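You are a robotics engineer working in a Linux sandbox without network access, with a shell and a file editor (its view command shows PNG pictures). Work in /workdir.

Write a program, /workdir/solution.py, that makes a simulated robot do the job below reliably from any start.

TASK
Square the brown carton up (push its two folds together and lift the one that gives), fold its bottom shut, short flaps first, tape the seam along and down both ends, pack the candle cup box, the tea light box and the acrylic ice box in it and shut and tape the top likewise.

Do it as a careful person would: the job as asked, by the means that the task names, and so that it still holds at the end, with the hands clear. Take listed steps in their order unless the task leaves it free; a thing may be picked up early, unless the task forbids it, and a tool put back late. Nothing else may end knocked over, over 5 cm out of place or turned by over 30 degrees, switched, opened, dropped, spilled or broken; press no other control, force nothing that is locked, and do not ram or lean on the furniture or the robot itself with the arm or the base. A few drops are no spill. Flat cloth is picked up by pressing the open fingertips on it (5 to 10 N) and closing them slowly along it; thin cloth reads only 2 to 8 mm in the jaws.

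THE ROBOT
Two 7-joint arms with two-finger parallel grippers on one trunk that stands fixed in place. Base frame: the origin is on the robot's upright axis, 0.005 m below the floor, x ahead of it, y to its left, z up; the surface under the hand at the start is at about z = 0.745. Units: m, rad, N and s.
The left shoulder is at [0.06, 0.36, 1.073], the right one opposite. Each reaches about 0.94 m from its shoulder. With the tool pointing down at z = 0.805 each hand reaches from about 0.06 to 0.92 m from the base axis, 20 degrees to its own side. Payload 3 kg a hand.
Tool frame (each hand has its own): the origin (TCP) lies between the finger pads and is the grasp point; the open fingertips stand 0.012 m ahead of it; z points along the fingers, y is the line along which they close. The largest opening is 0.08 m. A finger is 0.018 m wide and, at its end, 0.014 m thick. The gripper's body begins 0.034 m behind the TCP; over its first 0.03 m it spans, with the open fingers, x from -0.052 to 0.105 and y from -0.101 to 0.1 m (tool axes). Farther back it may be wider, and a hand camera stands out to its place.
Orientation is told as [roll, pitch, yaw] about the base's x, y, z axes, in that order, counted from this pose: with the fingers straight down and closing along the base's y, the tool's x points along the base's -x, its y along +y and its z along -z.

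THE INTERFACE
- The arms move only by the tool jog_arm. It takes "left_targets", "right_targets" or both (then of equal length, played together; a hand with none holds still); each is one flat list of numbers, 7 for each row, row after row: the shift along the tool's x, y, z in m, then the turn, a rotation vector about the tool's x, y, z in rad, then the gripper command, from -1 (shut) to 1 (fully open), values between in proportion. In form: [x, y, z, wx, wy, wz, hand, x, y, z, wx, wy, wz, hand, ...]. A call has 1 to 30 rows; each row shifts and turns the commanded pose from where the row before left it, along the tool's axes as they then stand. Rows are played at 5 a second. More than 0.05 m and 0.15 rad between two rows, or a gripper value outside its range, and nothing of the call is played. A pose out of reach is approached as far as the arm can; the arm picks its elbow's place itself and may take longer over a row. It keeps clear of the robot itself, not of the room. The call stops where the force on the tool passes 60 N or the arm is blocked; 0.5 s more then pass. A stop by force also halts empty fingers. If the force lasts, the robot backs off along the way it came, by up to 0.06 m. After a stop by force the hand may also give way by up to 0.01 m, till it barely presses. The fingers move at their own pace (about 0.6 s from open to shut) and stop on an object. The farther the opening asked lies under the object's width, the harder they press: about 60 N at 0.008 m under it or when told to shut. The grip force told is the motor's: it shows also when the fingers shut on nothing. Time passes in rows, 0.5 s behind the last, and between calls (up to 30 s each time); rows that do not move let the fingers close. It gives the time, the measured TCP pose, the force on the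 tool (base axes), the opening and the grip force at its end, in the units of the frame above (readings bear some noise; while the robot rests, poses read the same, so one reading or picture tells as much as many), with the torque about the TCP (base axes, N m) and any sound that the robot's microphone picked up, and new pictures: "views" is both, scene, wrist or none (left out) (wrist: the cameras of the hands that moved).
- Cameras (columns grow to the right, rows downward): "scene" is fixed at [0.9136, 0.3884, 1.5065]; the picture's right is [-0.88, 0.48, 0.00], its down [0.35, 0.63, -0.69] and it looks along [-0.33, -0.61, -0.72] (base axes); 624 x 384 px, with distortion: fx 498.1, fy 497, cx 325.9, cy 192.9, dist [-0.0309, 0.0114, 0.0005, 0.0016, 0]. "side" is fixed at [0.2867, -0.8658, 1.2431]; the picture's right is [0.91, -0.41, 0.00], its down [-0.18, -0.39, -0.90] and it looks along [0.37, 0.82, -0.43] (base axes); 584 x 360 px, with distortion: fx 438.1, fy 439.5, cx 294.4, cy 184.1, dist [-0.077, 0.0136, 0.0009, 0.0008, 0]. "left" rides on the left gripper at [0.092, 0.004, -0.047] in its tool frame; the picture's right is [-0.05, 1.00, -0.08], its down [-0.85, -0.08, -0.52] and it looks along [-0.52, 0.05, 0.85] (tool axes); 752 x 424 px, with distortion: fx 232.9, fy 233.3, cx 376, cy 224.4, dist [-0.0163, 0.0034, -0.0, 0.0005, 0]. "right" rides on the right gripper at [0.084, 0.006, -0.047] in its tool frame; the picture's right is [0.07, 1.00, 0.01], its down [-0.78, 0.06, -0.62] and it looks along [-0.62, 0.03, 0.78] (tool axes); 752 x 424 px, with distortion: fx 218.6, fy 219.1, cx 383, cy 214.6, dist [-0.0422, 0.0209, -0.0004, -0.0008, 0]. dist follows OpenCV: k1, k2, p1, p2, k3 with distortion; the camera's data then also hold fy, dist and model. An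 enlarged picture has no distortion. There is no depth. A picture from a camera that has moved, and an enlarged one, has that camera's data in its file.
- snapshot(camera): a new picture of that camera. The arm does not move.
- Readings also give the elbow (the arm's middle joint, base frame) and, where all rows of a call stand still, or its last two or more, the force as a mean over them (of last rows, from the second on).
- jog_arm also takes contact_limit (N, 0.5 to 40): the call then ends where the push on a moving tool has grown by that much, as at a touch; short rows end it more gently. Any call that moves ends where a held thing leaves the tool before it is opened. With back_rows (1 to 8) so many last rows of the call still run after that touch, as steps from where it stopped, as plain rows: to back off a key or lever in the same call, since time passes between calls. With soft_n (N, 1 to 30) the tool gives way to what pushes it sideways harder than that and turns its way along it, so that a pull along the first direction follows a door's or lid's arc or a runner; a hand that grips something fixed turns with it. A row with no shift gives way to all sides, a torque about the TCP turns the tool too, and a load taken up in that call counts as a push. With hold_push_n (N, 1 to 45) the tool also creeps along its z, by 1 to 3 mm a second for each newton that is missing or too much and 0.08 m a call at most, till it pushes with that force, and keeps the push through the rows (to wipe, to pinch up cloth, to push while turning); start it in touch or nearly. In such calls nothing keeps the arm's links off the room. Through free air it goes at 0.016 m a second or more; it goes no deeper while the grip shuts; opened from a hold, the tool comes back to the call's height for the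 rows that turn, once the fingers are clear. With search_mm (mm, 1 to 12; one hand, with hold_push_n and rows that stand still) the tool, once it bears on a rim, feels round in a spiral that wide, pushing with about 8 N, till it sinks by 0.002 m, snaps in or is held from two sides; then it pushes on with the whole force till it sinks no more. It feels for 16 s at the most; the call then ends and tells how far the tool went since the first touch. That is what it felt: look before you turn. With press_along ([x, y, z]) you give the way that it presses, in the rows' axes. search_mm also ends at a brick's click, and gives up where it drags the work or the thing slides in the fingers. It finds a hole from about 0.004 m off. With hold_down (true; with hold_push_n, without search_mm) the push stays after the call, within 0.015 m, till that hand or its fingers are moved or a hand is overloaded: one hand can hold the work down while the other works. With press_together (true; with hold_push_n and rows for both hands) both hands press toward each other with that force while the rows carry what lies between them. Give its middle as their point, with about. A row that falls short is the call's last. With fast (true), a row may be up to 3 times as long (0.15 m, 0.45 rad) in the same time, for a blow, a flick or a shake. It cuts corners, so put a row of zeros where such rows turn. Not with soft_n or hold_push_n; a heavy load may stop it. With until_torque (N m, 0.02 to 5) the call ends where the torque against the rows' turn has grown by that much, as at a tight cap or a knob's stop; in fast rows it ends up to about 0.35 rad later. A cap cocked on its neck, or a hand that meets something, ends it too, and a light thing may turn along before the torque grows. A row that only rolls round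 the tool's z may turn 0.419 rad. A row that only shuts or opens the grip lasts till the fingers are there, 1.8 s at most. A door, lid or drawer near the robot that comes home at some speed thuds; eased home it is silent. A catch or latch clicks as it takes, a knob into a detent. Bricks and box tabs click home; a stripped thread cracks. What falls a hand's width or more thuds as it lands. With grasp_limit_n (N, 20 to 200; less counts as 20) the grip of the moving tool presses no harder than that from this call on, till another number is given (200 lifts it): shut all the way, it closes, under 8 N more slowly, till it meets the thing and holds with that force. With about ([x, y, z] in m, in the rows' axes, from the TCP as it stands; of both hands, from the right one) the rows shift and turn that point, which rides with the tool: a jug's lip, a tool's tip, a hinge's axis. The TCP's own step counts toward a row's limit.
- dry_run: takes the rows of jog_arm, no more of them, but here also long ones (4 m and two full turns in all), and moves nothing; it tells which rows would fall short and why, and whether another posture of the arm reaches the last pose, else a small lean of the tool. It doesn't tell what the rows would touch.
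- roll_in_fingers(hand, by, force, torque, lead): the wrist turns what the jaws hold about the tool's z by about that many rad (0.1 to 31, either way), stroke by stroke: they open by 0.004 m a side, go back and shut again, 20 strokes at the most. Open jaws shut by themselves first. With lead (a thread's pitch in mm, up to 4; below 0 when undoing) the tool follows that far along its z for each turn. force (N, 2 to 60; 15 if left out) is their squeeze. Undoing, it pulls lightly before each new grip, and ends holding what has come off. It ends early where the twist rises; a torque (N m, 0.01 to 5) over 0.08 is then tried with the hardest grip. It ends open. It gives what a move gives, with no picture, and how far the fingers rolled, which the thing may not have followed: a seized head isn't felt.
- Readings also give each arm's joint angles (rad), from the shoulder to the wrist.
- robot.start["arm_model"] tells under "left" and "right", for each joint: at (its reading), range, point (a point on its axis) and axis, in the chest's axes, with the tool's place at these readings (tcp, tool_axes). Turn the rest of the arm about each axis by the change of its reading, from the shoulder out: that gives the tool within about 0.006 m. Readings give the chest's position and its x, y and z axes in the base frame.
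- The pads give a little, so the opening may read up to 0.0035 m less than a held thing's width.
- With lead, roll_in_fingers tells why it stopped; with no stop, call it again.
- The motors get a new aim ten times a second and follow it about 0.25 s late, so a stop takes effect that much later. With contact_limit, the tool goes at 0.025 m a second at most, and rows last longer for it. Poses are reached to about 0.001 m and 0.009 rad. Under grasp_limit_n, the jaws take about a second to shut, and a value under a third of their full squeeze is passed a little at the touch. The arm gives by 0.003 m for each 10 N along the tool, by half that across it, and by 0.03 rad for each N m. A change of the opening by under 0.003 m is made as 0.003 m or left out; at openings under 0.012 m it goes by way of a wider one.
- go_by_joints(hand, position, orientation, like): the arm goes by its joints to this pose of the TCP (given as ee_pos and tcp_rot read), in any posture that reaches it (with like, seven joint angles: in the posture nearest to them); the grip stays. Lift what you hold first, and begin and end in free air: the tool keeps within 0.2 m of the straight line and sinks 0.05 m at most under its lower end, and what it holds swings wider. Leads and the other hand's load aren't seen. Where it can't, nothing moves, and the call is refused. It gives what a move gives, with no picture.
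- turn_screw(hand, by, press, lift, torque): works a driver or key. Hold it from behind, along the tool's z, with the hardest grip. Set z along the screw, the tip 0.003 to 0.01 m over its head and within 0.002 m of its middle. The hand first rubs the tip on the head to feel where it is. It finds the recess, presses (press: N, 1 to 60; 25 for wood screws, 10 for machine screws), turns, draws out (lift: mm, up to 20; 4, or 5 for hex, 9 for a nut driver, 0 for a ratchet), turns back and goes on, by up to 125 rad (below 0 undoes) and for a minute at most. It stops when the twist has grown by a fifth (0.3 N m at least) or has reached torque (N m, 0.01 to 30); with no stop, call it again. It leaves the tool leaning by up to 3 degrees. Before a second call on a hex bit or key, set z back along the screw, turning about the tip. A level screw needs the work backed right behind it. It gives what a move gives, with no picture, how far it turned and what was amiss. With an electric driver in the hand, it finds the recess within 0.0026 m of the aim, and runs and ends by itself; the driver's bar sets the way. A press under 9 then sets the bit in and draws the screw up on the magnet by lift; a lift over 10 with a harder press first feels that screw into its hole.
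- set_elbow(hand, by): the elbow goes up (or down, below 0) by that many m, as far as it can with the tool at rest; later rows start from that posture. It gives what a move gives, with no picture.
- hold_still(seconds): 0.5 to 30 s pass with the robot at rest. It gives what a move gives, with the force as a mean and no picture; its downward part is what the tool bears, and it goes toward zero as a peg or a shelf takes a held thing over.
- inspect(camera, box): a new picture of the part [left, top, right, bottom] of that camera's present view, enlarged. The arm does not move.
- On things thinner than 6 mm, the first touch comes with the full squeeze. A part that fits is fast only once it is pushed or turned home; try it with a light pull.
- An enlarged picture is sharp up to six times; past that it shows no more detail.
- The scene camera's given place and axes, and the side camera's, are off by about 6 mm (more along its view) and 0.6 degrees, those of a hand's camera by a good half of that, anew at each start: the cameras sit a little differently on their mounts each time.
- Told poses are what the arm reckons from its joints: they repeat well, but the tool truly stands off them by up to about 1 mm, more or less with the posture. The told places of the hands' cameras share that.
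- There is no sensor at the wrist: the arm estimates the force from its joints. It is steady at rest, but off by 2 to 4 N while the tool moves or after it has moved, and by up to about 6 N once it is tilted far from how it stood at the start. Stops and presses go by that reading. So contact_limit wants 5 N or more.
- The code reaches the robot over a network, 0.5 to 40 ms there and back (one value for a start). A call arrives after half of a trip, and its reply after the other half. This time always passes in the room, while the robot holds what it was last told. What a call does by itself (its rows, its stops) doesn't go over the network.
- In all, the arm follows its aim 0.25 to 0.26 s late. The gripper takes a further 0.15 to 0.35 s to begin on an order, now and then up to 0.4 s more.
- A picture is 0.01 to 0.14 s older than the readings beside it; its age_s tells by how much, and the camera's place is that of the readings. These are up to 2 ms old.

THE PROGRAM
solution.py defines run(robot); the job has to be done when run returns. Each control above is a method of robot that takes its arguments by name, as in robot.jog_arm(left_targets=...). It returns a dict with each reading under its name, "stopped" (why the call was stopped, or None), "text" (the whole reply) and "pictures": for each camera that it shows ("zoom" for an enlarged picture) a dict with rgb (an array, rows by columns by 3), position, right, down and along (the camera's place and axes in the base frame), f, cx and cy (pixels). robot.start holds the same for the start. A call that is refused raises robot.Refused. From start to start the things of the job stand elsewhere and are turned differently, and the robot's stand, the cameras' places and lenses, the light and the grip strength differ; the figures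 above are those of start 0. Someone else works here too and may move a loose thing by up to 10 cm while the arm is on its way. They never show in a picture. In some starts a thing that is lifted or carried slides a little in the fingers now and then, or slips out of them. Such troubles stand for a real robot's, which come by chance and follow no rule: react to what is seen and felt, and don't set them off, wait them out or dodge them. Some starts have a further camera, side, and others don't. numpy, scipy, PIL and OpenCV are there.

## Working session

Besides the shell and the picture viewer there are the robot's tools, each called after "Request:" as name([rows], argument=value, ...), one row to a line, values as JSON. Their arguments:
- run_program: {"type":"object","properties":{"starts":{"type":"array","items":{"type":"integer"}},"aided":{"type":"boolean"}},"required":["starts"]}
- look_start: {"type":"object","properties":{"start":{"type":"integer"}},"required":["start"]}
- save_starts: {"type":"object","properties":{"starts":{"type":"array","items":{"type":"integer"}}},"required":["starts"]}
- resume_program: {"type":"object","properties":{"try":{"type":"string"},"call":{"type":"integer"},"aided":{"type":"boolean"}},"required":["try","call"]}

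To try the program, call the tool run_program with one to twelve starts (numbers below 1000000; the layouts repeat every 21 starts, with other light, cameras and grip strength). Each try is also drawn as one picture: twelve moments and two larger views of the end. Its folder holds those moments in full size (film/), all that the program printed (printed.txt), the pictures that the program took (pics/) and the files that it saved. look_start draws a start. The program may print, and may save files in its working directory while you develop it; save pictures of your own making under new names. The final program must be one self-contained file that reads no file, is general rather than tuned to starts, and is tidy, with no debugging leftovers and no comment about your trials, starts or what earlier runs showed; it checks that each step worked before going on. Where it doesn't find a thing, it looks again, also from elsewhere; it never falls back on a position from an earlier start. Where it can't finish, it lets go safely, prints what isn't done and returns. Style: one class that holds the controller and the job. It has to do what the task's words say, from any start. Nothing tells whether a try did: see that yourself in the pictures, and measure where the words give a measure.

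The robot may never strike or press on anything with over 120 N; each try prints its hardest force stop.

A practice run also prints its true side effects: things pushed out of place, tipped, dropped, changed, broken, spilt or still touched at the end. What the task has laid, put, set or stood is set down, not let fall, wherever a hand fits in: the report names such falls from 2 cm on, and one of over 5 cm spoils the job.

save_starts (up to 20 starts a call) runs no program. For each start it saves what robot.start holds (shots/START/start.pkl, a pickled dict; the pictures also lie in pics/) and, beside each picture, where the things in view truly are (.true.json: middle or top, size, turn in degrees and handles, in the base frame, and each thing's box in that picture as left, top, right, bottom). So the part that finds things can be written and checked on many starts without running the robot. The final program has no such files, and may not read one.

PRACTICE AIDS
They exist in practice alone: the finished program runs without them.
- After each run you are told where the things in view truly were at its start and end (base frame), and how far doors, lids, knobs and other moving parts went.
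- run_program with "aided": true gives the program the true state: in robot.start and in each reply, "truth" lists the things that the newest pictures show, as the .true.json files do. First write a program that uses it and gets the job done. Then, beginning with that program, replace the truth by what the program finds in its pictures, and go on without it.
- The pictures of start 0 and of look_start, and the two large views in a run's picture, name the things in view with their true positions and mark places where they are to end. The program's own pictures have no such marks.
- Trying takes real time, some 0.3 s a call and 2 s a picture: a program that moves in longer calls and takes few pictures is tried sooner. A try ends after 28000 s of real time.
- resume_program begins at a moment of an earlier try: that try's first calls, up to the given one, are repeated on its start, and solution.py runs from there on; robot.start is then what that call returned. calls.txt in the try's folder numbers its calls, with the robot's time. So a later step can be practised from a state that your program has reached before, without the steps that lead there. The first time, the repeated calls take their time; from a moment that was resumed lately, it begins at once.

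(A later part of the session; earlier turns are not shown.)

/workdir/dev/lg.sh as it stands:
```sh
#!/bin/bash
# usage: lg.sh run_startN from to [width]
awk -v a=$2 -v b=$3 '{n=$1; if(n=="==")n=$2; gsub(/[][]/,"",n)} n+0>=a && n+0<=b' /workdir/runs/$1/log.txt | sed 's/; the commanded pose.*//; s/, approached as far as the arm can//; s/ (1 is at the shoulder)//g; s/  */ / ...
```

```bash
cd /workdir && sed -n '1389p;1397p' runs/084_start36/solution.py | cut -c1-150; dev/lg.sh 084_start36 66 92 200; dev/lg.sh 084_start62 86 95 200; dev/lg.sh 084_start50 92 112 200; grep -h 'work:' runs/084_start{36,62,24,50,21}/log.txt | cut -c1-150
```

```text
        self.move(*stages[:2], speed=0.03)
        self.move(*stages[:5:-1], *(opening(self.carton, angle, -0.004, 12, 25) for angle in (35, 25)), speed=0.04, spin=0.25)
67 slid: 0.0505 L[ 0.5 -0.6 0.1] R[ 5.6 -4.9 15.7] | th 2.0 mid [ 0.621 -0.191 0.75 ] yaw -49.2
70 found: carton off [-0. 0. -0.] yaw 0.0 ang 2.0 support 0.46
72 approach: carton off [-0. 0. -0.] yaw -0.1 ang 2.0 | there off [ 1. 1. -0.] yaw 0.1 ang 2.0 | gain 0.00 support 0.33
 [75] ['stopped in row 5 (left hand): the force on the tool passed its limit at 60 N (the readings are from after the stop)
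77 trouble: L[ 1.6 -0.3 0.4] R[-1.2 1.9 -0.2] | th 2.0 mid [ 0.62 -0.19 0.75] yaw -49.2
82 found: carton off [-1. -0. -0.] yaw 0.1 ang 2.0 support 0.47
84 found: carton off [-1. 0. -0.] yaw 0.1 ang 2.0 support 0.48
86 approach: carton off [-1. -0. -0.] yaw -0.0 ang 2.0 | there off [ 1. 2. -0.] yaw 0.1 ang 2.0 | gain 0.00 support 0.33
92 pressed: L[-13.1 17.7 8.2] R[ 13.5 -14.4 -1.4] | th 2.5 mid [ 0.621 -0.191 0.751] yaw -49.5
87 found: carton off [ 0. 1. -0.] yaw 0.3 ang 2.0 support 0.47
89 approach: carton off [-0. 1. -0.] yaw 0.2 ang 2.0 | there off [-3. 1. -0.] yaw -0.6 ang 2.0 | gain 0.00 support 0.33
 [92] ['stopped in row 5 (left hand): the force on the tool passed its limit at 60 N (the readings are from after the stop)
94 trouble: L[2.7 2.3 0.1] R[ 0. 0.8 -1.4] | th 2.0 mid [ 0.633 -0.16 0.753] yaw -43.2
93 approach: carton off [ 2. 3. -0.] yaw 0.1 ang 2.0 | there off [ 0. 1. -0.] yaw -1.5 ang 2.0 | gain 0.00 support 0.34
99 pressed: L[-10.6 16.2 8.5] R[ 9. -18.3 0.8] | th 2.3 mid [ 0.621 -0.062 0.741] yaw -64.2
102 6: L[-9.2 16.7 8.8] R[ 8.8 -20. 2.2] | th 6.3 mid [ 0.621 -0.062 0.746] yaw -64.2
105 opened: L[-1.4 0.2 2.8] R[ 0.8 -4.2 1.5] | th 88.5 mid [ 0.595 -0.009 0.81 ] yaw -63.9
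 [107] ['stopped in row 4 (left hand): the force on the tool passed its limit at 60 N (the readings are from after the stop)
109 trouble: L[-0.9 0.4 -0.5] R[ 0.3 -4. 1.5] | th 82.8 mid [ 0.595 -0.01 0.806] yaw -64.1
12 work: [ 0.592 -0.08   0.   ] {True: 0, False: -90} []
24 work: [ 0.592 -0.08   0.   ] {True: 0, False: -90} []
12 work: [ 0.576 -0.032  0.   ] {True: 0, False: -90} []
57 work: [ 0.576 -0.032  0.   ] {True: 0, False: -90} []
12 work: [ 0.56  -0.016  0.   ] {True: 0, False: -80} []
70 work: [ 0.56  -0.016  0.   ] {True: 0, False: -80} []
89 work: [ 0.56  -0.016  0.   ] {True: 0, False: -80} []
12 work: [0.528 0.    0.   ] {True: 0, False: -80} []
26 work: [0.528 0.    0.   ] {True: 0, False: -80} []
57 work: [0.528 0.    0.   ] {True: 0, False: -80} []
12 work: [ 0.56  -0.016  0.   ] {True: 0, False: -90} []
40 work: [ 0.56  -0.016  0.   ] {True: 0, False: -90} []
```

```bash
cd /workdir && grep -h -i 'hardest' runs/084*/printed.txt | head -3; dev/lg.sh 084_start24 0 14 260; grep -h 'survey\|table' runs/08[24]_start*/log.txt | grep -v '^==' | cut -c1-60 | head -30; sed -n 60,100p src/x_aid.py | cut -c1-220
```

```text
 [11] ['stopped in row 12 (left hand']
== 12 step 1 survey t=54
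12 work: [ 0.56 -0.016 0. ] {True: 0, False: -80} []
14 found: acrylic ice box off [-0. 0. 4.] yaw 1.2 support 0.89
TROUBLE require:75 < follow:864 < close_on:1254 < take:1241 < clear_away:1313 < make_room:1326 < make_room_to_open:1340 stopped in row 3 (right hand): the held thing left the tool
TROUBLE require:75 < check_load:1268 < look_at_load:1273 < set_down:1293 < clear_away:1313 < make_room:1326 < make_room_to_open:1340 the tea light box is not in the fingers
TROUBLE require:75 < follow:864 < move:872 < open_up:1394 stopped in row 26 (right hand): the force on the tool passed its limit at 68 N (the readings are from after the stop)
TROUBLE require:75 < home:909 < tape:1711 stopped in row 4 (right hand): the held thing left the tool
TROUBLE require:75 < follow:864 < trap_short_flaps:1534 stopped in row 9 (right hand): the force on the tool passed its limit at 69 N (the readings are from after the stop)
TROUBLE require:75 < follow:864 < move:872 < trap_short_flaps:1531 stopped in row 7 (right hand): the force on the tool passed its limit at 76 N (the readings are from after the stop)
TROUBLE require:75 < follow:864 < trap_short_flaps:1534 stopped in row 9 (right hand): the force on the tool passed its limit at 68 N (the readings are from after the stop)
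TROUBLE require:75 < follow:864 < move:872 < trap_short_flaps:1531 stopped in row 7 (right hand): the force on the tool passed its limit at 76 N (the readings are from after the stop)
TROUBLE require:75 < follow:864 < trap_short_flaps:1534 stopped in row 9 (right hand): the force on the tool passed its limit at 72 N (the readings are from after the stop)
            return 'off %s yaw %.1f ang %.1f' % (np.round((i.middle - (c.origin if i.lying else c.middle)) * 1000), wrap(i.yaw - c.yaw, 180), i.angle)
        t = s.robot.last.get('red tape gun' if i.name == 'tape gun' else i.name)
        if not t: return 'at %s %.1f' % (np.round(i.middle, 3), i.yaw)
        m = np.array(t['centre']) - (i.name == 'tape gun') * (heading(t['yaw']) * 0.037 + heading(t['yaw'] + 90) * 0.0168)
        return 'off %s yaw %.1f' % (np.round((i.middle - m) * 1000), wrap(bearing(axes_of(i)[:, 0]) - t['yaw'], 180))
    def log(s, tag, *a):
        if tag == 'approach': txt = '%s %s | there %s | gain %.2f support %.2f' % (a[0].name, s.off(a[0]), s.off(a[1]), a[3], a[4])
        elif tag == 'found': txt = '%s %s support %.2f' % (a[0].name, s.off(a[0]), a[1])
        elif tag == 'load': txt = '%s %s pitch %.1f shift %s support %.2f gap %.4f %.0f N' % (a[0].name, s.off(a[0]), a[0].pitch, np.round(1000 * (s.pose(s.load.hand)[1].T @ (a[0].middle - s.pose(s.load.hand)[0]) - s.loa
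        elif tag == 'carton': txt = '%s folds %s || %s' % (s.off(s.carton), np.round(s.carton.folds), s.told(s.true_state(())))
        elif tag == 'work': txt = '%s %s %s' % (s.work.place, s.work.yaws, np.round(a, 2))
        elif tag == 'roll': txt = '%s %s R%s L%s' % (np.round(s.roller, 4), s.roller_place(), s.force('right'), s.force('left'))
        else: txt = '%s L%s R%s | %s' % (' '.join(str(np.round(x, 4)) for x in a), s.force('left'), s.force('right'), s.told(s.true_state()) if s.snaps else '')
        say('%d %s: %s' % (s.robot.n, tag, txt), *['twist %s %.2f' % (h, s.twist(h)) for h in HANDS if s.twist(h) > 0.6 and tag in ('found', 'approach', 'trouble')])
    def look(s, hands=HANDS):
        views = CartonJob.look(s, hands)
        pics = [{**v.picture, 'hand': h, 'rgb': cv2.imencode('.png', v.picture['rgb'])[1]} for v, h in zip(views, hands)]
        if s.work: pickle.dump(dict(pics=pics, truth=s.robot.last, state=s.state()), open('look_%d.pkl' % s.robot.n, 'wb'))
        return views
    def state(s):
        return {k: v for k, v in s.__dict__.items() if k not in ('robot', 'reading', 'skip', 'until')}
    done, skip, until = 0, 0, 99
    def insist(s, step, *a):
        if s.skip: s.skip -= 1; return
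        if s.done >= s.until: raise RuntimeError('until')
        CartonJob.insist(s, step, *a); s.done += 1
        pickle.dump(s.state(), open('state_%d.pkl' % s.robot.n, 'wb'))
        say('== %d step %d %s t=%.0f' % (s.robot.n, s.done, step.__name__, s.reading['time']))
    def recover(s):
        say('TROUBLE ' + ' < '.join('%s:%d' % (f.name, f.lineno) for f in traceback.extract_tb(sys.exc_info()[2])[:0:-1]), sys.exc_info()[1])
        if not s.robot.retry: raise RuntimeError('no retry')
        CartonJob.recover(s)


def say(*a):
    with open('log.txt', 'a') as f: print(*a, file=f)


def begin(robot, retry=False):
    j = Aided(Counter(robot, BASE)); j.robot.retry = retry; j.snaps = bool(robot.start.get('truth')) or BASE > 0
    if STATE: j.__dict__.update(pickle.loads(zlib.decompress(base64.b64decode(STATE)))); j.skip = j.done
```

```bash
cd /workdir && wc src/*.py && cat src/a_head.py src/a_poses.py src/b_motion.py
```

```text
   212   1248   8412 src/a_head.py
   356   2376  18288 src/a_image.py
   220   1602  10974 src/a_poses.py
   131    755   6860 src/b_motion.py
   124    911   7512 src/c_look.py
   146   1248  10789 src/d_plan.py
   177    990   9709 src/e_handle.py
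    75    403   4277 src/f_open.py
   170    932   9390 src/g_flaps.py
   121    672   6325 src/h_tape.py
    61    252   2930 src/j_job.py
   112   1052   7343 src/x_aid.py
  1905  12441 102809 total
"""Erects a flat carton, tapes its bottom, packs three boxes into it and tapes its top."""
import re
from contextlib import suppress
from itertools import islice, product, takewhile
from types import SimpleNamespace

import cv2
import numpy as np
from scipy.optimize import minimize
from scipy.spatial.transform import Rotation

X, Y, UP = np.eye(3)
DOWN = np.diag([-1.0, 1.0, -1.0])
HANDS = ("left", "right")
SIDE = {"left": 1.0, "right": -1.0}
OTHER = {"left": "right", "right": "left"}
OPEN, SHUT = 1.0, -1.0
ARM, TABLE = 0.715, 0.743
ATTEMPTS = 5
REST = [0.0, -0.3, 0.0, 2.4, 0.0, 1.0, 0.0]
# Where the left hand looks round from: x, y, z, turn inward and tilt. The right hand mirrors it.
SURVEY = ((0.48, 0.2, 1.16, 0, -12), (0.72, 0.25, 1.1, 0, 0), (0.6, 0.17, 1.13, 85, -8), (0.6, 0.14, 1.13, 165, -15))

# The carton, in metres: wall lengths, hinge heights over its middle, flaps.
LENGTH, WIDTH, BOARD = 0.19, 0.135, 0.0035
LONG_HINGE, SHORT_HINGE, FLAP = 0.0503, 0.046, 0.0675
TO_FLAP_TIPS, TO_SHUT_FACE = 0.119, 0.0538
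FLAT = 2.0
# Opening it: the angle between its walls, how far the hands press past the folds, and the lean of each hand.
OPENING = ((FLAT, -0.02, 10, 20), (FLAT, 0, 10, 20), (FLAT, 0.018, 10, 20), (6, 0.018, 10, 20), (15, 0.012, 10, 20),
           (30, 0.007, 10, 20), (45, 0.005, 12, 25), (60, 0.001, 25, 30), (72, 0.001, 31, 30), (83, 0.001, 31, 30))
# Pushing a flap: its fold, how far from its hinge it is touched, and the hand's lean.
# The pads meet the flap squarely as long as they can: slanted, they slip, and the light carton slides away.
PUSHING = ((-62, 0.05, 62), (-25, 0.044, 84), (0, 0.044, 84), (15, 0.043, 74), (30, 0.043, 62), (45, 0.0385, 57),
           (60, 0.03, 57), (90, 0.027, 57), (105, 0.024, 57), (130, 0.021, 55))
# The roller's outermost places: along the seam, over the carton's middle, and the slope of the gun.
TAPE_CORNERS = ((0.14, 0.1, 10), (0.14, 0.007, 10), (-0.085, 0.062, -45), (-0.12, 0.064, -65), (-0.11, 0.005, -65))

BOXES = {
    "candle cup box": (0.115, 0.052, 0.042),
    "tea light box": (0.12, 0.042, 0.038),
    "acrylic ice box": (0.075, 0.05, 0.04),
}
# Where each goes, along the carton from its middle and over the table, and the roll and the pitch of the hand that
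# sets it there: rolled, the hand dips deeper into the opening.
PACKING = {
    "candle cup box": (0.0365, 0.042, 15, 12),
    "tea light box": (-0.0365, 0.043, -15, 12),
    "acrylic ice box": (0.025, 0.0705, 0, 0),
}
# The leans along a box with which a hand may grip it.
PITCHES = (0, -22, 22)

# Colours, as Lab's a and b over its lightness.
TINTS = {"candle cup box": (0.0, 0.0), "tea light box": (-0.26, -0.14), "acrylic ice box": (0.33, -0.39),
         "tape gun": (0.68, 0.47), "leaflet": (0.0, 0.05)}
CELL = 0.003
SETTING, SQUEEZE, ROLLING_FORCE, HANDLE = 7, 0.005, 5, 0.022

# Points over a hand's body, camera and neck in the tool frame, and over the end of a forearm from the wrist's joint.
HAND = np.array([*product((-0.045, 0.03), (-0.101, -0.05, 0, 0.05, 0.101), (-0.034, -0.07, -0.11)),
                 *product((0.074, 0.111), (-0.022, 0.022), (-0.05, -0.086)),
                 *((*rim, z) for rim in ((0.06, 0), (0, 0.06), (-0.06, 0), (0, -0.06)) for z in (-0.16, -0.2, -0.24, -0.29))])
FOREARM = np.array([*product((0.04, -0.05, -0.14), (-0.045, 0.04, 0.125), (-0.04, 0.04))])
# The camera and the edges of a fingertip in the tool frame; three places on the tape gun, from where it is gripped.
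CAMERA = np.array([0.088, 0.0, -0.047])
FINGERTIP = np.array([[0.0065, 0, 0.012], [-0.0065, 0, 0.012], [0.009, 0, 0.0095], [-0.009, 0, 0.0095]])
ROLL_TOP = np.array([0.074, 0.0275, 0.0245])
ROLLER = np.array([0.1807, -0.0327, 0.0])
SIDE_PLATE = np.array([0.14, -0.01, -0.029])


def require(condition, complaint):
    if not condition:
        raise RuntimeError(complaint)


def first(entry):
    return entry[0]


# ---------------------------------------------------------------------- geometry

def length(v):
    return np.linalg.norm(v, axis=-1)


def unit(v):
    return v / length(v)[..., None]


def cos(degrees):
    return np.cos(np.radians(degrees))


def sin(degrees):
    return np.sin(np.radians(degrees))


def wrap(degrees, period=360):
    return (degrees + period / 2) % period - period / 2


def heading(degrees):
    return np.array([cos(degrees), sin(degrees), 0.0])


def bearing(v):
    return np.degrees(np.arctan2(v @ Y, v @ X))


def turn(axis, degrees):
    return Rotation.from_rotvec(np.radians(degrees) * np.asarray(axis, float)).as_matrix()


def frame(z, x):
    """The axes whose z is given and whose x lies nearest to the given one."""
    z = unit(z)
    x = unit(x - z * (x @ z))
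    return np.column_stack([x, np.cross(z, x), z])


def slant(out, degrees):
    """The upright, leant toward `out`."""
    return UP * cos(degrees) + out * sin(degrees)


def lean(out, degrees):
    """A tool that points down, its wrist and its camera leant toward `out`."""
    return frame(-slant(out, degrees), slant(out, degrees + 90))


def touching(point, normal, axes):
    """The tool position at which the fingertips touch a plane at `point`."""
    tip = axes[:, 2] * 0.012
    return point - tip + normal * (tip @ normal - min(FINGERTIP @ axes.T @ normal))


def jaws(opening):
    return float(np.clip(opening / 0.04 - 1, -1, 1))


def back_from(pose, distance):
    return (pose[0] - pose[1][:, 2] * distance, *pose[1:])


def raised(pose, height):
    return (pose[0] + UP * height, *pose[1:])


def alike(pose, other):
    return length(pose[0] - other[0]) < 0.02 and Rotation.from_matrix(pose[1].T @ other[1]).magnitude() < 0.15


# ---------------------------------------------------------------------- the arms

def shoulder(hand):
    return np.array([0.06, 0.36 * SIDE[hand], 1.073])


def wrist(hand, position, axes):
    """Where the wrist's joint stands from the shoulder."""
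    flange = position - axes[:, 2] * 0.21 - shoulder(hand)
    return flange - 0.088 * unit(flange - axes[:, 2] * (flange @ axes[:, 2:]))


def middle_roll(hand, position):
    return bearing(position - shoulder(hand)) - 45 * SIDE[hand]


def roll_of(hand, position, axes):
    """By how many degrees the tool is rolled from the middle of the wrist's range."""
    return wrap(bearing(np.cross(axes[:, 1], UP) - axes[:, 0]) - middle_roll(hand, position))


def swing_and_roll(hand, position, axes, before):
    """Splits an orientation into a tilt and a roll that stays in the wrist's range, or close to the roll before."""
    normal = np.cross(-UP, axes[:, 2])
    tilt = normal / max(np.linalg.norm(normal), 1e-9) * np.arccos(np.clip(-axes[2, 2], -1, 1))
    roll = np.radians(middle_roll(hand, position) + roll_of(hand, position, axes))
    step = wrap(roll - before, 2 * np.pi)
    return np.r_[tilt, before + step if abs(step) < 0.4 else roll]


def forearm(joint):
    """The direction of the forearm that brings the wrist's joint to its place."""
    reach = length(joint)[..., None]
    slope = np.arcsin(joint[..., 2:] / reach) - np.arccos(np.minimum((reach + 0.0476 / reach) / 0.786, 1)) - 0.21
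    return unit(joint * [1, 1, 0]) * np.cos(slope) + UP * np.sin(slope)


def strain(hand, position, axes):
    """How near a pose comes to the other hand's home or to an end of the reach, the wrist's bend or its roll. 1 is the end."""
    joint = wrist(hand, position, axes)
    reach, sideways = length(joint) / ARM, unit(np.cross(UP, joint))
    bend = np.cross(forearm(joint), sideways) @ axes[:, 2] - (sideways @ axes[:, 2]) ** 2
    roll = abs(roll_of(hand, position, axes)) / (190 + 32 * axes[2, 2])
    across = 0.73 - SIDE[hand] * (position - axes[:, 2] * 0.1) @ Y
    return np.max([across, reach, 1.24 - reach, 0.78 + 0.4 * bend, 0.7 + 0.3 * roll], axis=0)


def arm_points(hand, position, axes, grip=OPEN):
    """Points over the outside of a hand and its forearm, the twelve of the fingers first."""
    fingers = [(x, side * (0.02 * (grip + 1) + y), z) for side in (-1, 1) for x in (-0.009, 0.009)
               for y, z in ((0, 0.012), (0.014, 0.012), (0.02, -0.012))]
    joint = wrist(hand, position, axes)
    ahead = forearm(joint)
    hinge = unit(np.cross(ahead, axes[:, 2]))
    strut = (shoulder(hand) + joint)[..., None, :] + FOREARM @ np.stack([ahead, hinge, np.cross(ahead, hinge)], axis=-2)
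    return np.concatenate([position[..., None, :] + np.r_[fingers, HAND] @ axes.T, strut], axis=-2)


# ---------------------------------------------------------------------- poses of the hands

def opening(carton, angle, press, prop_lean, lift_lean):
    """Both hands at the folds of the lying carton: one props the fold on the table, the other lifts the one that gives."""
    along, edge = heading(carton.yaw), FINGERTIP[3]
    prop, lifter = HANDS if along[1] < 0 else HANDS[::-1]
    low = carton.middle - along * LENGTH / 2
    high = carton.middle + along * LENGTH / 2 + slant(along, 90 - angle) * WIDTH
    prop_axes, lift_axes = lean(-along, prop_lean), lean(along, lift_lean)
    height = 0.0155 * sin(prop_lean) + 0.0025 * cos(prop_lean) + 0.0004 - BOARD
    steep = angle > 50
    inward = press / 2 + steep * (height * cos(angle) - BOARD) / sin(angle)
    return {prop: (low + UP * height + along * inward - prop_axes @ edge, prop_axes, jaws(0.04)),
            lifter: (high - unit(high - low) * press / 2 + steep * (UP * 0.003 - along * 0.002) - lift_axes @ edge, lift_axes, jaws(0.04))}


def raising(carton, away=0.0):
    """The ways, (hand, pose), to take the bottom flap of the lying carton's uppermost wall, or to stand `away` from it."""
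    along, bottom = heading(carton.yaw), heading(carton.yaw - 90)
    hinge = carton.middle + slant(along, 90 - carton.angle) * WIDTH + bottom * (LONG_HINGE + away)
    return [(hand, (*on_flap(hinge - slant(bottom, 45) * 0.014, bottom, along * along[1] * SIDE[hand], 45), OPEN))
            for hand in HANDS]


def sides(carton, long):
    """The outward direction of the long or the short wall that faces each hand."""
    out = heading(carton.yaw + 90 + (0 if long else carton.angle))
    toward = out if long else heading(carton.yaw)
    return {hand: out * np.copysign(SIDE[hand], (out @ toward) * toward[1] * SIDE[hand]) for hand in HANDS}


def hinge_of(carton, out):
    """The middle of the upper hinge of the wall that faces `out`."""
    along, across = heading(carton.yaw), heading(carton.yaw + carton.angle)
    if abs(out @ along) < 0.1:
        return carton.middle + across * np.sign(out @ across) * WIDTH / 2 + UP * LONG_HINGE
    return carton.middle + along * np.sign(out @ along) * LENGTH / 2 + UP * SHORT_HINGE


def held_flaps(carton, long):
    """For each hand its flap: the hinge, the outward direction and the side of the hand's camera."""
    return {hand: (hinge_of(carton, out), out, np.cross(UP, out) * SIDE[hand]) for hand, out in sides(carton, long).items()}


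def on_flap(hinge, out, camera, splay, tilt=None):
    """A hand that holds a flap which is splayed outward by so many degrees."""
    return hinge + slant(out, splay) * 0.05, frame(-slant(out, splay if tilt is None else tilt), camera)


def bending(flaps, splay, lift):
    return {hand: raised(on_flap(*flap, splay), lift) for hand, flap in flaps.items()}


def flap_index(carton, out):
    return int(np.argmax([heading(carton.yaw + side + wall) @ out for side in (-90, 90) for wall in (carton.angle, 180)]))


def near_flap(carton):
    """The outward direction of the open flap that faces the robot, or else the left."""
    outs = [out for long in (False, True) for out in sides(carton, long).values()]
    return min(outs, key=lambda out: out @ [1, -0.5, 0] + (carton.folds[flap_index(carton, out)] > 20))


def far_side(carton):
    """The outward direction of the long wall that faces away from the robot."""
    return heading(wrap(carton.yaw + 90, 180))


def swivelling(carton, goal, by):
    """The carton's near flap at steps along a turn and a slide to a goal."""
    out, flaps = near_flap(carton), []
    for step in between(carton, changed(carton, middle=goal, yaw=carton.yaw + by)):
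        turned = turn(UP, step.yaw - carton.yaw) @ out
        flaps.append((hinge_of(step, turned), turned, np.cross(turned, UP)))
    return flaps


def on_face(carton, out, fold, radius, axes):
    """A hand whose fingertips touch the outside of a flap that is folded inward by so many degrees."""
    normal = slant(out, 90 - fold)
    return touching(hinge_of(carton, out) + slant(out, -fold) * radius + normal * BOARD, normal, axes), axes, jaws(0.07)


def pushing(carton, outs, fold, away=0.0):
    """Hands that push their flaps in from the side, or stand `away` from them."""
    folds, radii, leans = np.transpose(PUSHING)
    return {hand: back_from(on_face(carton, out, fold, np.interp(fold, folds, radii), lean(out, np.interp(fold, folds, leans))), away)
            for hand, out in outs.items()}


def pressing(carton, out, camera):
    """The poses through which a hand presses a half folded long flap home from above."""
    return [on_face(carton, out, fold, 0.046, frame(-slant(out, 18), camera)) for fold in (35, 58, 70, 84, 100)]


def trapping(carton, fold, height):
    """The left hand on the side edge of the far long flap; the right one's open fingertips so high over both short flaps."""
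    out, side = far_side(carton), np.cross(UP, far_side(carton))
    flap = slant(out, -fold)
    return {"left": (hinge_of(carton, out) + flap * 0.053 + side * (LENGTH / 2 - 0.013), frame(-side - flap * 0.15, -flap)),
            "right": (carton.middle - out * 0.03 + UP * (SHORT_HINGE + BOARD + 0.012 + height), frame(-UP, -out), OPEN)}


def clasping(carton, lift, turned, squeeze):
    """Both hands with their fingertips on the long walls of the carton, which is lifted and turned end over end."""
    outs, poses = sides(carton, True), {}
    for hand, out in outs.items():
        axes = turn(outs["left"], turned) @ lean(out, 77 + 26 * turned / 180)
        spot = carton.middle + UP * (lift - 0.009) + out * (WIDTH / 2 + BOARD - squeeze)
        poses[hand] = touching(spot, out, axes), axes, OPEN
    return poses


def shifting(carton):
    """The hands that take a standing carton along: one at an open flap if there is one, or else both at its walls."""
    if min(carton.folds) < 20:
        return {"left": on_flap(*swivelling(carton, carton.middle, 0)[0], 20)}
    return clasping(carton, 0.02, 2 * carton.lower_fold, -0.03)


def seam(carton):
    """The direction of the seam, away from the robot."""
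    return heading(wrap(carton.yaw, 180))


def rolling(carton, along, up, slope):
    """The tape gun with its roller at a place of the carton's section along the seam."""
    ahead = seam(carton)
    axes = frame(np.cross(ahead, UP), -slant(ahead, slope))
    return changed(thing("tape gun", carton.middle + ahead * along + UP * up - axes @ ROLLER), frame=axes)


def grips(item, pitches):
    """The ways, (hand, pose), to grip the tape gun by its handle or a box across its width."""
    along = heading(item.yaw)
    if item.name == "tape gun":
        return [("right", (item.middle + UP * 0.001, frame(-UP, -along), jaws(0.055)))]
    _, width, height = item.size
    poses = [(item.middle + UP * (height / 2 - 0.015) + slant(way, pitch) * 0.012, frame(-slant(way, pitch), -way),
              jaws(width + 0.016)) for way in (along, -along) for pitch in pitches]
    return [(hand, pose) for pose in poses for hand in HANDS]


def on_roll(gun, short, tilt, gap):
    """The way to set the edge of the right hand's far pad on the gun's roll, so far short of its middle."""
    roll = gun.middle + axes_of(gun) @ ROLL_TOP
    out = unit((roll - shoulder("right")) * [1, 1, 0])
    axes = frame(-slant(out, -tilt), np.cross(out, UP))
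    return "right", (roll - out * short - axes @ [0, -gap / 2, 0.012], axes, jaws(gap))


def presses(item):
    """The ways, (hand, pose), to set fingertips on a thing's top. On the tape gun they reach as far as they can."""
    if item.name == "tape gun":
        ways = [on_roll(item, short, tilt, 0.05) for short in (0.022, 0.028, 0.034, 0.04) for tilt in (33, 38)]
        return [min(ways, key=lambda way: max(strain("right", *way[1][:2]), 0.992))]
    if item.name == "carton":
        spot, yaws, grip = item.middle + heading(item.yaw) * LENGTH / 2 + UP * 0.008, range(0, 360, 45), OPEN
    else:
        spot, yaws, grip = item.middle + UP * item.size[2] / 2, (90, 270), jaws(item.size[0] - 0.045)
    return [(hand, (spot + UP * 0.012, frame(-UP, heading(item.yaw + yaw)), grip)) for yaw in yaws for hand in HANDS]


def tows(item):
    """The ways, (hand, pose), to grip the tape gun from afar: by its handle's end, or between its roll and the boss on its hub."""
    if item.name != "tape gun":
        return []
    back = -heading(item.yaw)
    ways = [("right", (item.middle + back * 0.095 + UP * 0.001, lean(back, tilt), jaws(0.055))) for tilt in (0, 12, 24, 32)]
    return ways + [on_roll(item, 0.0535 - 0.08 * cos(tilt), tilt, 0.08) for tilt in (14, 23)]


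def carried(pose, item, goal):
    """Where a hand's pose on a thing comes to when the thing is brought to a goal."""
    spin = axes_of(goal) @ axes_of(item).T
    return (goal.middle + spin @ (pose[0] - item.middle), spin @ pose[1], *pose[2:])


def room(hand, pose, blocks):
    """How much a pose has to spare, in the arm's reach and round the hand."""
    return np.minimum(ARM * (1 - strain(hand, *pose[:2])), clearance(arm_points(hand, *pose), blocks))


def toil(hand, pose, blocks):
    """Ranks poses: by their strain, unless they lack reach or room."""
    effort = max(strain(hand, *pose[:2]), 0.88)
    return effort ** 8 + 1000 * max(effort - 0.985, 0) - 200 * min(room(hand, pose, blocks), 0.005)


def most_room(ways, shifts, blocks):
    """The room that the best of the ways has, for each shift of these."""
    return np.max([room(hand, (pose[0] + shifts, *pose[1:]), blocks) for hand, pose in ways], axis=0)


def reach_to_spare(stages, shifts):
    """How much reach the arms have to spare through all stages, for each shift of these."""
    return ARM * (1 - np.max([strain(hand, pose[0] + shifts, pose[1]) for stage in stages for hand, pose in stage.items()], axis=0))


def taken_up(stages, items):
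    """Points, about a centimetre apart, over the hands at all stages and over the things."""
    points = np.concatenate([arm_points(hand, *pose) for stage in stages for hand, pose in stage.items()] + [*map(outline, items)])
    return points[np.unique(np.round(points / 0.01), axis=0, return_index=True)[1]]


def leaving_room(options, count):
    """Of the options, (effort, thing at a place), the one that is easiest together with so many more apart from it."""
    options = sorted(options, key=first)[::len(options) // 700 + 1]
    efforts, rims = np.array([effort for effort, _ in options]), np.array([outline(item) for _, item in options])
    apart = free = np.array([clearance(rims, blocks_of([item])) > 0.042 for _, item in options])
    total = 1.01 * efforts
    for _ in range(count):
        further = np.where(free, efforts, 9)
        total, free = total + further.min(axis=1), free & apart[further.argmin(axis=1)]
    return options[total.argmin()][1]


def risk(*margins):
    """Grows steeply as any of the margins shrinks, and passes 1 before one is used up."""
    return sum(np.exp(-margin / 0.012) for margin in margins)
class CartonJob:
    """Drives the two arms through the whole job."""

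    def __init__(self, robot):
        self.robot = robot
        self.reading = robot.start
        self.aim = {hand: self.pose(hand) for hand in HANDS}
        self.grip = {hand: OPEN for hand in HANDS}
        self.wound = {hand: 0.0 for hand in HANDS}
        self.mounts = {hand: SimpleNamespace(error=np.zeros(6)) for hand in HANDS}
        self.table, self.table_edges = TABLE, []
        self.carton = self.gun = self.leaflet = None
        self.boxes = []
        self.work = self.gun_home = self.load = self.slipped = self.roller = None
        self.holding_down = self.squared = False

    # ------------------------------------------------------------------ moving

    def pose(self, hand):
        axes = Rotation.from_euler("xyz", self.reading[hand + "_tcp_rot"]).as_matrix() @ DOWN
        return np.array(self.reading[hand + "_ee_pos"]), axes

    def force(self, hand):
        return np.array(self.reading[hand + "_ft_force"])

    def gap(self, hand):
        return self.reading[hand + "_finger_gap"]

    def twist(self, hand):
        return abs(self.reading[hand + "_joint angles"][2])

    def rows(self, goals, speed, spin):
        """Divides the ways through the goals, (position, axes, grip) for each hand, into rows."""
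        now = {hand: (*self.aim[hand], self.grip[hand]) for hand in goals}
        rows = {hand: [] for hand in goals}
        for stage in zip(*goals.values()):
            legs, count = {}, 1
            for hand, goal in zip(goals, stage):
                start = now[hand]
                goal = tuple(goal) + (None,) * (3 - len(goal))
                end = now[hand] = tuple(a if b is None else b for a, b in zip(start, goal))
                first = swing_and_roll(hand, *start[:2], self.wound[hand])
                last = swing_and_roll(hand, *end[:2], first[3])
                self.wound[hand] = last[3]
                angle = np.linalg.norm((last - first)[:3]) + abs(last[3] - first[3])
                count = max(count, int(np.ceil(max(np.linalg.norm(end[0] - start[0]) / speed, angle / spin) / 0.2)))
                legs[hand] = start[0], end[0], first, last, end[2]
            for hand, (here, there, first, last, grip) in legs.items():
                for share in np.arange(1, count + 1) / count:
                    angles = first + (last - first) * share
                    axes = Rotation.from_rotvec(angles[:3]) * Rotation.from_rotvec(UP * angles[3])
                    rows[hand].append((here + (there - here) * share, axes.as_matrix() @ DOWN, grip))
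        return rows

    def targets(self, hand, rows):
        position, axes = self.aim[hand]
        numbers = []
        for there, to_axes, grip in rows:
            numbers += [*axes.T @ (there - position), *Rotation.from_matrix(axes.T @ to_axes).as_rotvec(), grip]
            position, axes = there, to_axes
        return [float(number) for number in numbers]

    def follow(self, goals, speed=0.22, spin=0.7, **options):
        """Moves the hands through their goals. Returns False where a touch ended the move."""
        rows = self.rows(goals, speed, spin)
        while all(rows.values()):
            targets = {hand + "_targets": self.targets(hand, rows[hand][:30]) for hand in rows}
            self.reading = self.robot.jog_arm(**targets, **options)
            stopped, short = self.reading["stopped"], re.search(r"out of reach.*?row (\d+)", self.reading["text"])
            played = int(short[1]) if short else 30
            wanted, rows = {hand: rows[hand][:played][-1] for hand in rows}, {hand: rows[hand][played:] for hand in rows}
            for hand, row in wanted.items():
                self.aim[hand], self.grip[hand] = self.pose(hand) if stopped or short else row[:2], row[2]
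            if stopped and "contact_limit" in options:
                return False
            require(not stopped, stopped)
            if short:
                require(all(alike(row, self.aim[hand]) for hand, row in wanted.items()), "a pose was out of reach")
                rows = self.rows(rows, 0.22, 0.7)
        return True

    def move(self, *stages, **options):
        """Moves the hands together through stages, each a goal for every hand."""
        return self.follow({hand: [stage[hand] for stage in stages] for hand in stages[0]}, **options)

    def shift(self, hands, by, **options):
        return self.move({hand: (self.aim[hand][0] + by,) for hand in hands}, **options)

    def withdraw(self, hands, distance, speed=0.1):
        self.move({hand: back_from(self.aim[hand], distance) for hand in hands}, speed=speed)

    def settle(self, hands=HANDS, grip=None, **options):
        """Lets the hands rest, so that their forces read true, and sets their fingers."""
        self.follow({hand: [(None, None, grip)] * 3 for hand in hands}, **options)

    def wait(self, seconds):
        self.reading = self.robot.hold_still(seconds=seconds)

    def above(self, hand, position, axes):
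        """A place over all things on the table, as nearly above a pose as the arm reaches."""
        position = np.r_[position[:2], max(position[2], self.table + 0.32)]
        while np.linalg.norm(wrist(hand, position, axes)) > 0.97 * ARM:
            position = position + unit((shoulder(hand) - position) * [1, 1, 0]) * 0.005
        return position

    def travel(self, goals):
        """Goes up, over and down to goals in free air. What the hands then lack is made up in the next move."""
        ways = {hand: [(self.above(hand, *self.aim[hand]),), (self.above(hand, *goal[:2]), *goal[1:]), goal, goal]
                for hand, goal in goals.items()}
        there = all(length(goal[0] - self.aim[hand][0]) < 0.005 for hand, goal in goals.items())
        self.follow({hand: way[2 * there:] for hand, way in ways.items()})
        self.aim.update({hand: self.pose(hand) for hand in goals})

    def home(self, *hands):
        """Brings hands aside, and unwinds an arm whose shoulder has twisted on the way."""
        goals = {hand: (np.array([0.45, 0.56 * SIDE[hand] - 0.04, self.table + 0.33]), DOWN) for hand in hands}
        try:
            if not all(alike(self.aim[hand], goals[hand]) for hand in hands):
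                self.travel(goals)
        except RuntimeError as trouble:
            require(all(self.aim[hand][0][2] > self.table + 0.25 for hand in hands), trouble)
        for hand, goal in goals.items():
            if self.twist(hand) > 0.6 or not alike(self.aim[hand], goal):
                with suppress(self.robot.Refused):
                    self.reading = self.robot.go_by_joints(hand=hand, position=goal[0].tolist(), orientation=[0, 0, 0], like=REST)
                self.aim[hand] = self.pose(hand)

    def make_way(self, hand):
        if not self.holding_down:
            self.home(OTHER[hand])
```

```bash
cd /workdir && cat src/c_look.py src/f_open.py
```

```text
    # ------------------------------------------------------------------ looking

    def look(self, hands=HANDS):
        self.settle(hands, views="wrist")
        return [view_of(self.reading["pictures"][hand], self.mounts[hand]) for hand in hands]

    def look_round(self, offset):
        views = []
        for x, y, z, inward, tilt in SURVEY:
            self.move({hand: (offset + [x, y * SIDE[hand], z], lean(-heading(-inward * SIDE[hand]), tilt), OPEN)
                       for hand in HANDS})
            views += self.look()
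        self.home(*HANDS)
        return views

    def spot(self, views, item, within, yaws, height=0.0):
        """A thing as the views bear it out best, and the share of its edges that show. A box may lie on either face,
        on the table or on the flat carton; a carton that is not yet squared may stand at any angle."""
        trials = laid(item, self.table) if item.name in BOXES else [changed(item)]
        if item.name in BOXES and not height and self.carton.lying:
            trials += laid(item, self.table + 3 * BOARD)
        if item.name == "carton" and item.angle != FLAT and not self.squared:
            trials += [changed(item, angle=float(angle)) for angle in range(3, 60 if item.lying else 115, 13)]
        found = [(locate(views, trial, within, yaws, height=height), trial) for trial in trials]
        return max(found, key=lambda entry: entry[0] + 0.04 * (entry is found[0]))[::-1]

    def make_out(self, views):
        """Finds the things of the job anywhere ahead. Returns the names of those that do not show."""
        middle, self.table = np.array([0.65, -0.05, 0.0]), TABLE
        found = [self.spot(views, thing(name, middle), 0.55, np.arange(0, 180, 6), 0.012) for name in BOXES]
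        self.table = np.median([box.middle[2] - box.size[2] / 2 for box, _ in found])
        flat = thing("carton", middle + UP * (self.table + BOARD), lying=True, angle=FLAT, folds=np.zeros(4), lower_fold=0)
        found += [self.spot(views, item, 0.6, np.arange(-180, 180, 3))
                  for item in (thing("tape gun", middle + UP * (self.table + 0.029)), flat)]
        *self.boxes, self.gun, self.carton = map(first, found)
        return [item.name for item, support in found if support < 0.27]

    def survey(self):
        """Finds the things, the table's height and edges, and how the hands' cameras truly sit."""
        for offset in (Y * -0.06, X * 0.03 - Y * 0.15):
            views = self.look_round(offset)
            missing = self.make_out(views)
            if not missing:
                break
        require(not missing, "not to be seen: " + ", ".join(missing))
        things = [*self.boxes, self.gun, self.carton]
        rise = self.touch_table(things) - self.table
        self.table += rise
        for item in things:
            item.middle[2] = self.table + item.size[2] / 2 if item.name in BOXES else item.middle[2] + rise
        errors = [(mount, "error", step) for mount in self.mounts.values() for step in np.diag([0.003] * 3 + [0.006] * 3)]
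        fit(views, things, errors + [knob for item in things for knob in knobs_of(item)])
        self.leaflet = thing("leaflet", [0.8, -0.05, self.table])
        if locate(views, self.leaflet, 0.5, np.arange(-180, 20, 2), tries=10) < 0.45:
            self.leaflet = None
        self.table_edges = table_edges(views, self.table, np.array([item.middle for item in [*things, self.leaflet] if item]))
        if self.leaflet:
            self.table_edges.append(short_of_wall(self.leaflet, self.table_edges))
        self.gun_home = changed(self.gun)

    def touch_table(self, things):
        """Feels for the table's height at a bare spot among the things."""
        blocks = blocks_of(things)
        spots = np.random.default_rng(0).dirichlet([0.5] * len(things), 300) @ [item.middle for item in things]
        spots[:, 2] = self.table + 0.012
        ways = [(hand, spot, lean(heading(yaw), 0)) for spot in spots for hand in HANDS for yaw in (135, 180, 225)]
        hand, spot, axes = max(ways, key=lambda way: min(clearance(arm_points(*way, SHUT), blocks), 0.03,
                                                         0.97 - strain(*way)) - 0.03 * way[1][0])
        self.travel({hand: (spot + UP * 0.025, axes, jaws(0.014))})
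        require(not self.move({hand: (spot - UP * 0.02,)}, speed=0.012, contact_limit=6), "the table is not where it seems")
        height = self.pose(hand)[0][2] - 0.0123
        self.home(hand)
        return height

    def vantage(self, hand, item, swing, distance):
        """A pose from which a hand's camera sees a thing, past the carton if that stands before it."""
        out, options = heading(bearing(shoulder(hand) - item.middle) - swing * SIDE[hand]), []
        screens = [] if item is self.carton else shape(self.carton)[0]
        for away in np.linspace(-0.04, 0.26, 6):
            position, axes = np.r_[(item.middle + out * away)[:2], self.table + 0.33], lean(out, 150 * away - 15)
            beyond = max(strain(hand, position, axes) - 0.97, 0.3 - position[0], 0)
            seen = in_sight(outline(item), position + axes @ CAMERA, screens).mean()
            options.append((1000 * beyond - seen + 2 * abs(away - distance), (position, axes, OPEN)))
        return min(options, key=first)[1]

    def look_from(self, goals):
        """Travels to poses, by way of home where an empty arm has twisted, and looks with those hands."""
        self.home(*(hand for hand in goals if self.twist(hand) > 0.8 and not self.load))
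        self.travel(goals)
        return self.look(list(goals))

    def find(self, item):
        """Looks where a thing is now, from other places too if need be. Returns the views that show it."""
        hands = sorted(HANDS, key=lambda hand: length(shoulder(hand) - item.middle))
        looks = [(15, 0.2, 0.22), (45, 0.2, 0.3)]
        if item is not self.carton or item.lying:
            hands, looks = hands[:1], [*looks, (15, -0.04, 0.3)]
            self.make_way(*hands)
        for swing, distance, within in looks:
            views = self.look_from({hand: self.vantage(hand, item, swing, distance) for hand in hands})
            seen, support = self.spot(views, item, within, item.yaw + np.arange(-90, 90, 3))
            self.log("found", seen, support)
            if support > (0.35 if item is self.carton else 0.5) - 0.08 * near(seen, item, 0.03, 10):
                vars(item).update(vars(seen))
                return views
        raise RuntimeError("the %s is not to be seen" % item.name)

    def approach(self, item, goals):
        """Travels to poses close by a thing, and makes sure that it has not been moved meanwhile."""
        views, there, elsewhere = self.look_from(goals), changed(item), changed(item)
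        support = fit(views, [there], knobs_of(there))
        gain = locate(views, elsewhere, 0.12, item.yaw + np.arange(-30, 31, 3)) - support
        seen = elsewhere if gain > 0.12 else there
        self.log("approach", item, there, elsewhere, gain, support)
        require(near(seen, item, 0.008 if support > 0.33 else 0.02, 6), "the %s has been moved" % item.name)

    def find_carton(self):
        """Looks at the standing carton, and at how far each of its upper flaps is folded."""
        views = self.find(self.carton)
        for index in (1, 3, 0, 2):
            self.carton.folds[index] = seen_fold(views, self.carton, index)
        fit(views, [self.carton], knobs_of(self.carton))
        self.log("carton", views)

    # ------------------------------------------------------------------ squaring the carton up

    def lay_out(self):
        """Draws the flat carton toward its place till both hands have room to open it."""
        carton, blocks = self.carton, blocks_of(self.others(self.carton))
        self.find(carton)
        for wanted in (0.03, 0.02, 0.012, 0.008, 0.004, 0):
            spare = [room(*way, blocks) for stage in OPENING for way in opening(carton, *stage).items()]
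            spare.append(most_room(raising(changed(carton, angle=35), 0.02), 0, blocks))
            if min(spare) > wanted or near(carton, self.work.flat, 0.012, 5):
                return
            self.slide(carton, self.work.flat)
        raise RuntimeError("the carton does not slide")

    def open_up(self):
        """Pushes the carton's two folds together and lifts the one that gives."""
        self.lay_out()
        stages = [opening(self.carton, *stage) for stage in OPENING]
        self.approach(self.carton, {hand: raised(pose, 0.06) for hand, pose in stages[0].items()})
        self.move({hand: raised(pose, 0.012) for hand, pose in stages[0].items()}, speed=0.08)
        self.settle()
        self.aim = {hand: self.pose(hand) for hand in HANDS}
        self.move(*stages[:2], speed=0.03)
        self.move(*stages[2:3], speed=0.015)
        self.log("pressed")
        self.move(*stages[3:4], speed=0.015)
        self.log("6")
        self.move(*stages[4:], speed=0.04, spin=0.25)
        self.log("opened")
        self.wait(SETTING)
        self.move(*stages[:5:-1], *(opening(self.carton, angle, -0.004, 12, 25) for angle in (35, 25)), speed=0.04, spin=0.25)
        self.move({hand: (position + axes[:, 0] * 0.02 + UP * 0.04,) for hand, (position, axes) in self.aim.items()}, speed=0.1)
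        self.carton.angle = 35.0
        self.find(self.carton)
        require(self.carton.angle > 15, "the carton stays flat")

    def stand_up(self):
        """Lifts the half open carton by a bottom flap, and stands it on its top flaps."""
        carton = self.carton
        if carton.angle < 15 or most_room(raising(carton, 0.02), 0, []) < -0.015:
            self.open_up()
        (hand, pose), (_, before) = min(zip(raising(carton), raising(carton, 0.04)),
                                        key=lambda ways: max(strain(hand, *pose[:2]) for hand, pose in ways))
        self.make_way(hand)
        self.approach(carton, {hand: raised(back_from(pose, 0.08), 0.05)})
        self.follow({hand: [raised(before, -0.02), raised(pose, -0.02), raised(pose, 0.005)]}, speed=0.1)
        self.shut_on_flaps([hand], lift=0.18)
        goal = self.standing(self.work.place, carton.yaw + wrap(self.work.yaws[False] - carton.yaw, 180), False)
        goal.angle, out = carton.angle, heading(goal.yaw + 90)
        position, camera = hinge_of(goal, out) + UP * 0.054, turn(UP, goal.yaw - carton.yaw) @ pose[1][:, 0]
        self.move({hand: (position + UP * 0.06, frame(-slant(out, 10), camera))}, speed=0.12)
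        self.log("hanging")
        self.move({hand: (position, frame(-slant(out, 5), camera))}, speed=0.04)
        vars(carton).update(vars(goal))
        self.let_go([hand])
        self.find_carton()

    def shear(self):
        """Works the carton past square by its short flaps, so that it springs back to square."""
        carton = self.carton
        goal = self.standing(self.work.place, carton.yaw + wrap(self.work.yaws[False] - carton.yaw, 180), False)
        beyond = 135 if carton.angle < 90 else 70
        self.pinch(held_flaps(carton, False), 5 - np.mean(carton.folds[::2]), 10)
        self.move(bending(held_flaps(carton, False), 25, 0.03), speed=0.1)
        for start, end, seconds in ((carton.angle, beyond, SETTING), (beyond, 90, 0.5)):
            states = [changed(goal, angle=angle) for angle in np.linspace(start, end, 12)]
            self.move(*(bending(held_flaps(state, False), 25, 0.03) for state in states), speed=0.1, spin=0.45)
            self.wait(seconds)
        self.move(bending(held_flaps(goal, False), 12, 0.001), speed=0.05)
        vars(carton).update(vars(goal))
        self.let_go(HANDS)
        self.find_carton()
        require(abs(carton.angle - 90) < 3, "the carton does not stay square")
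        self.squared = True
```

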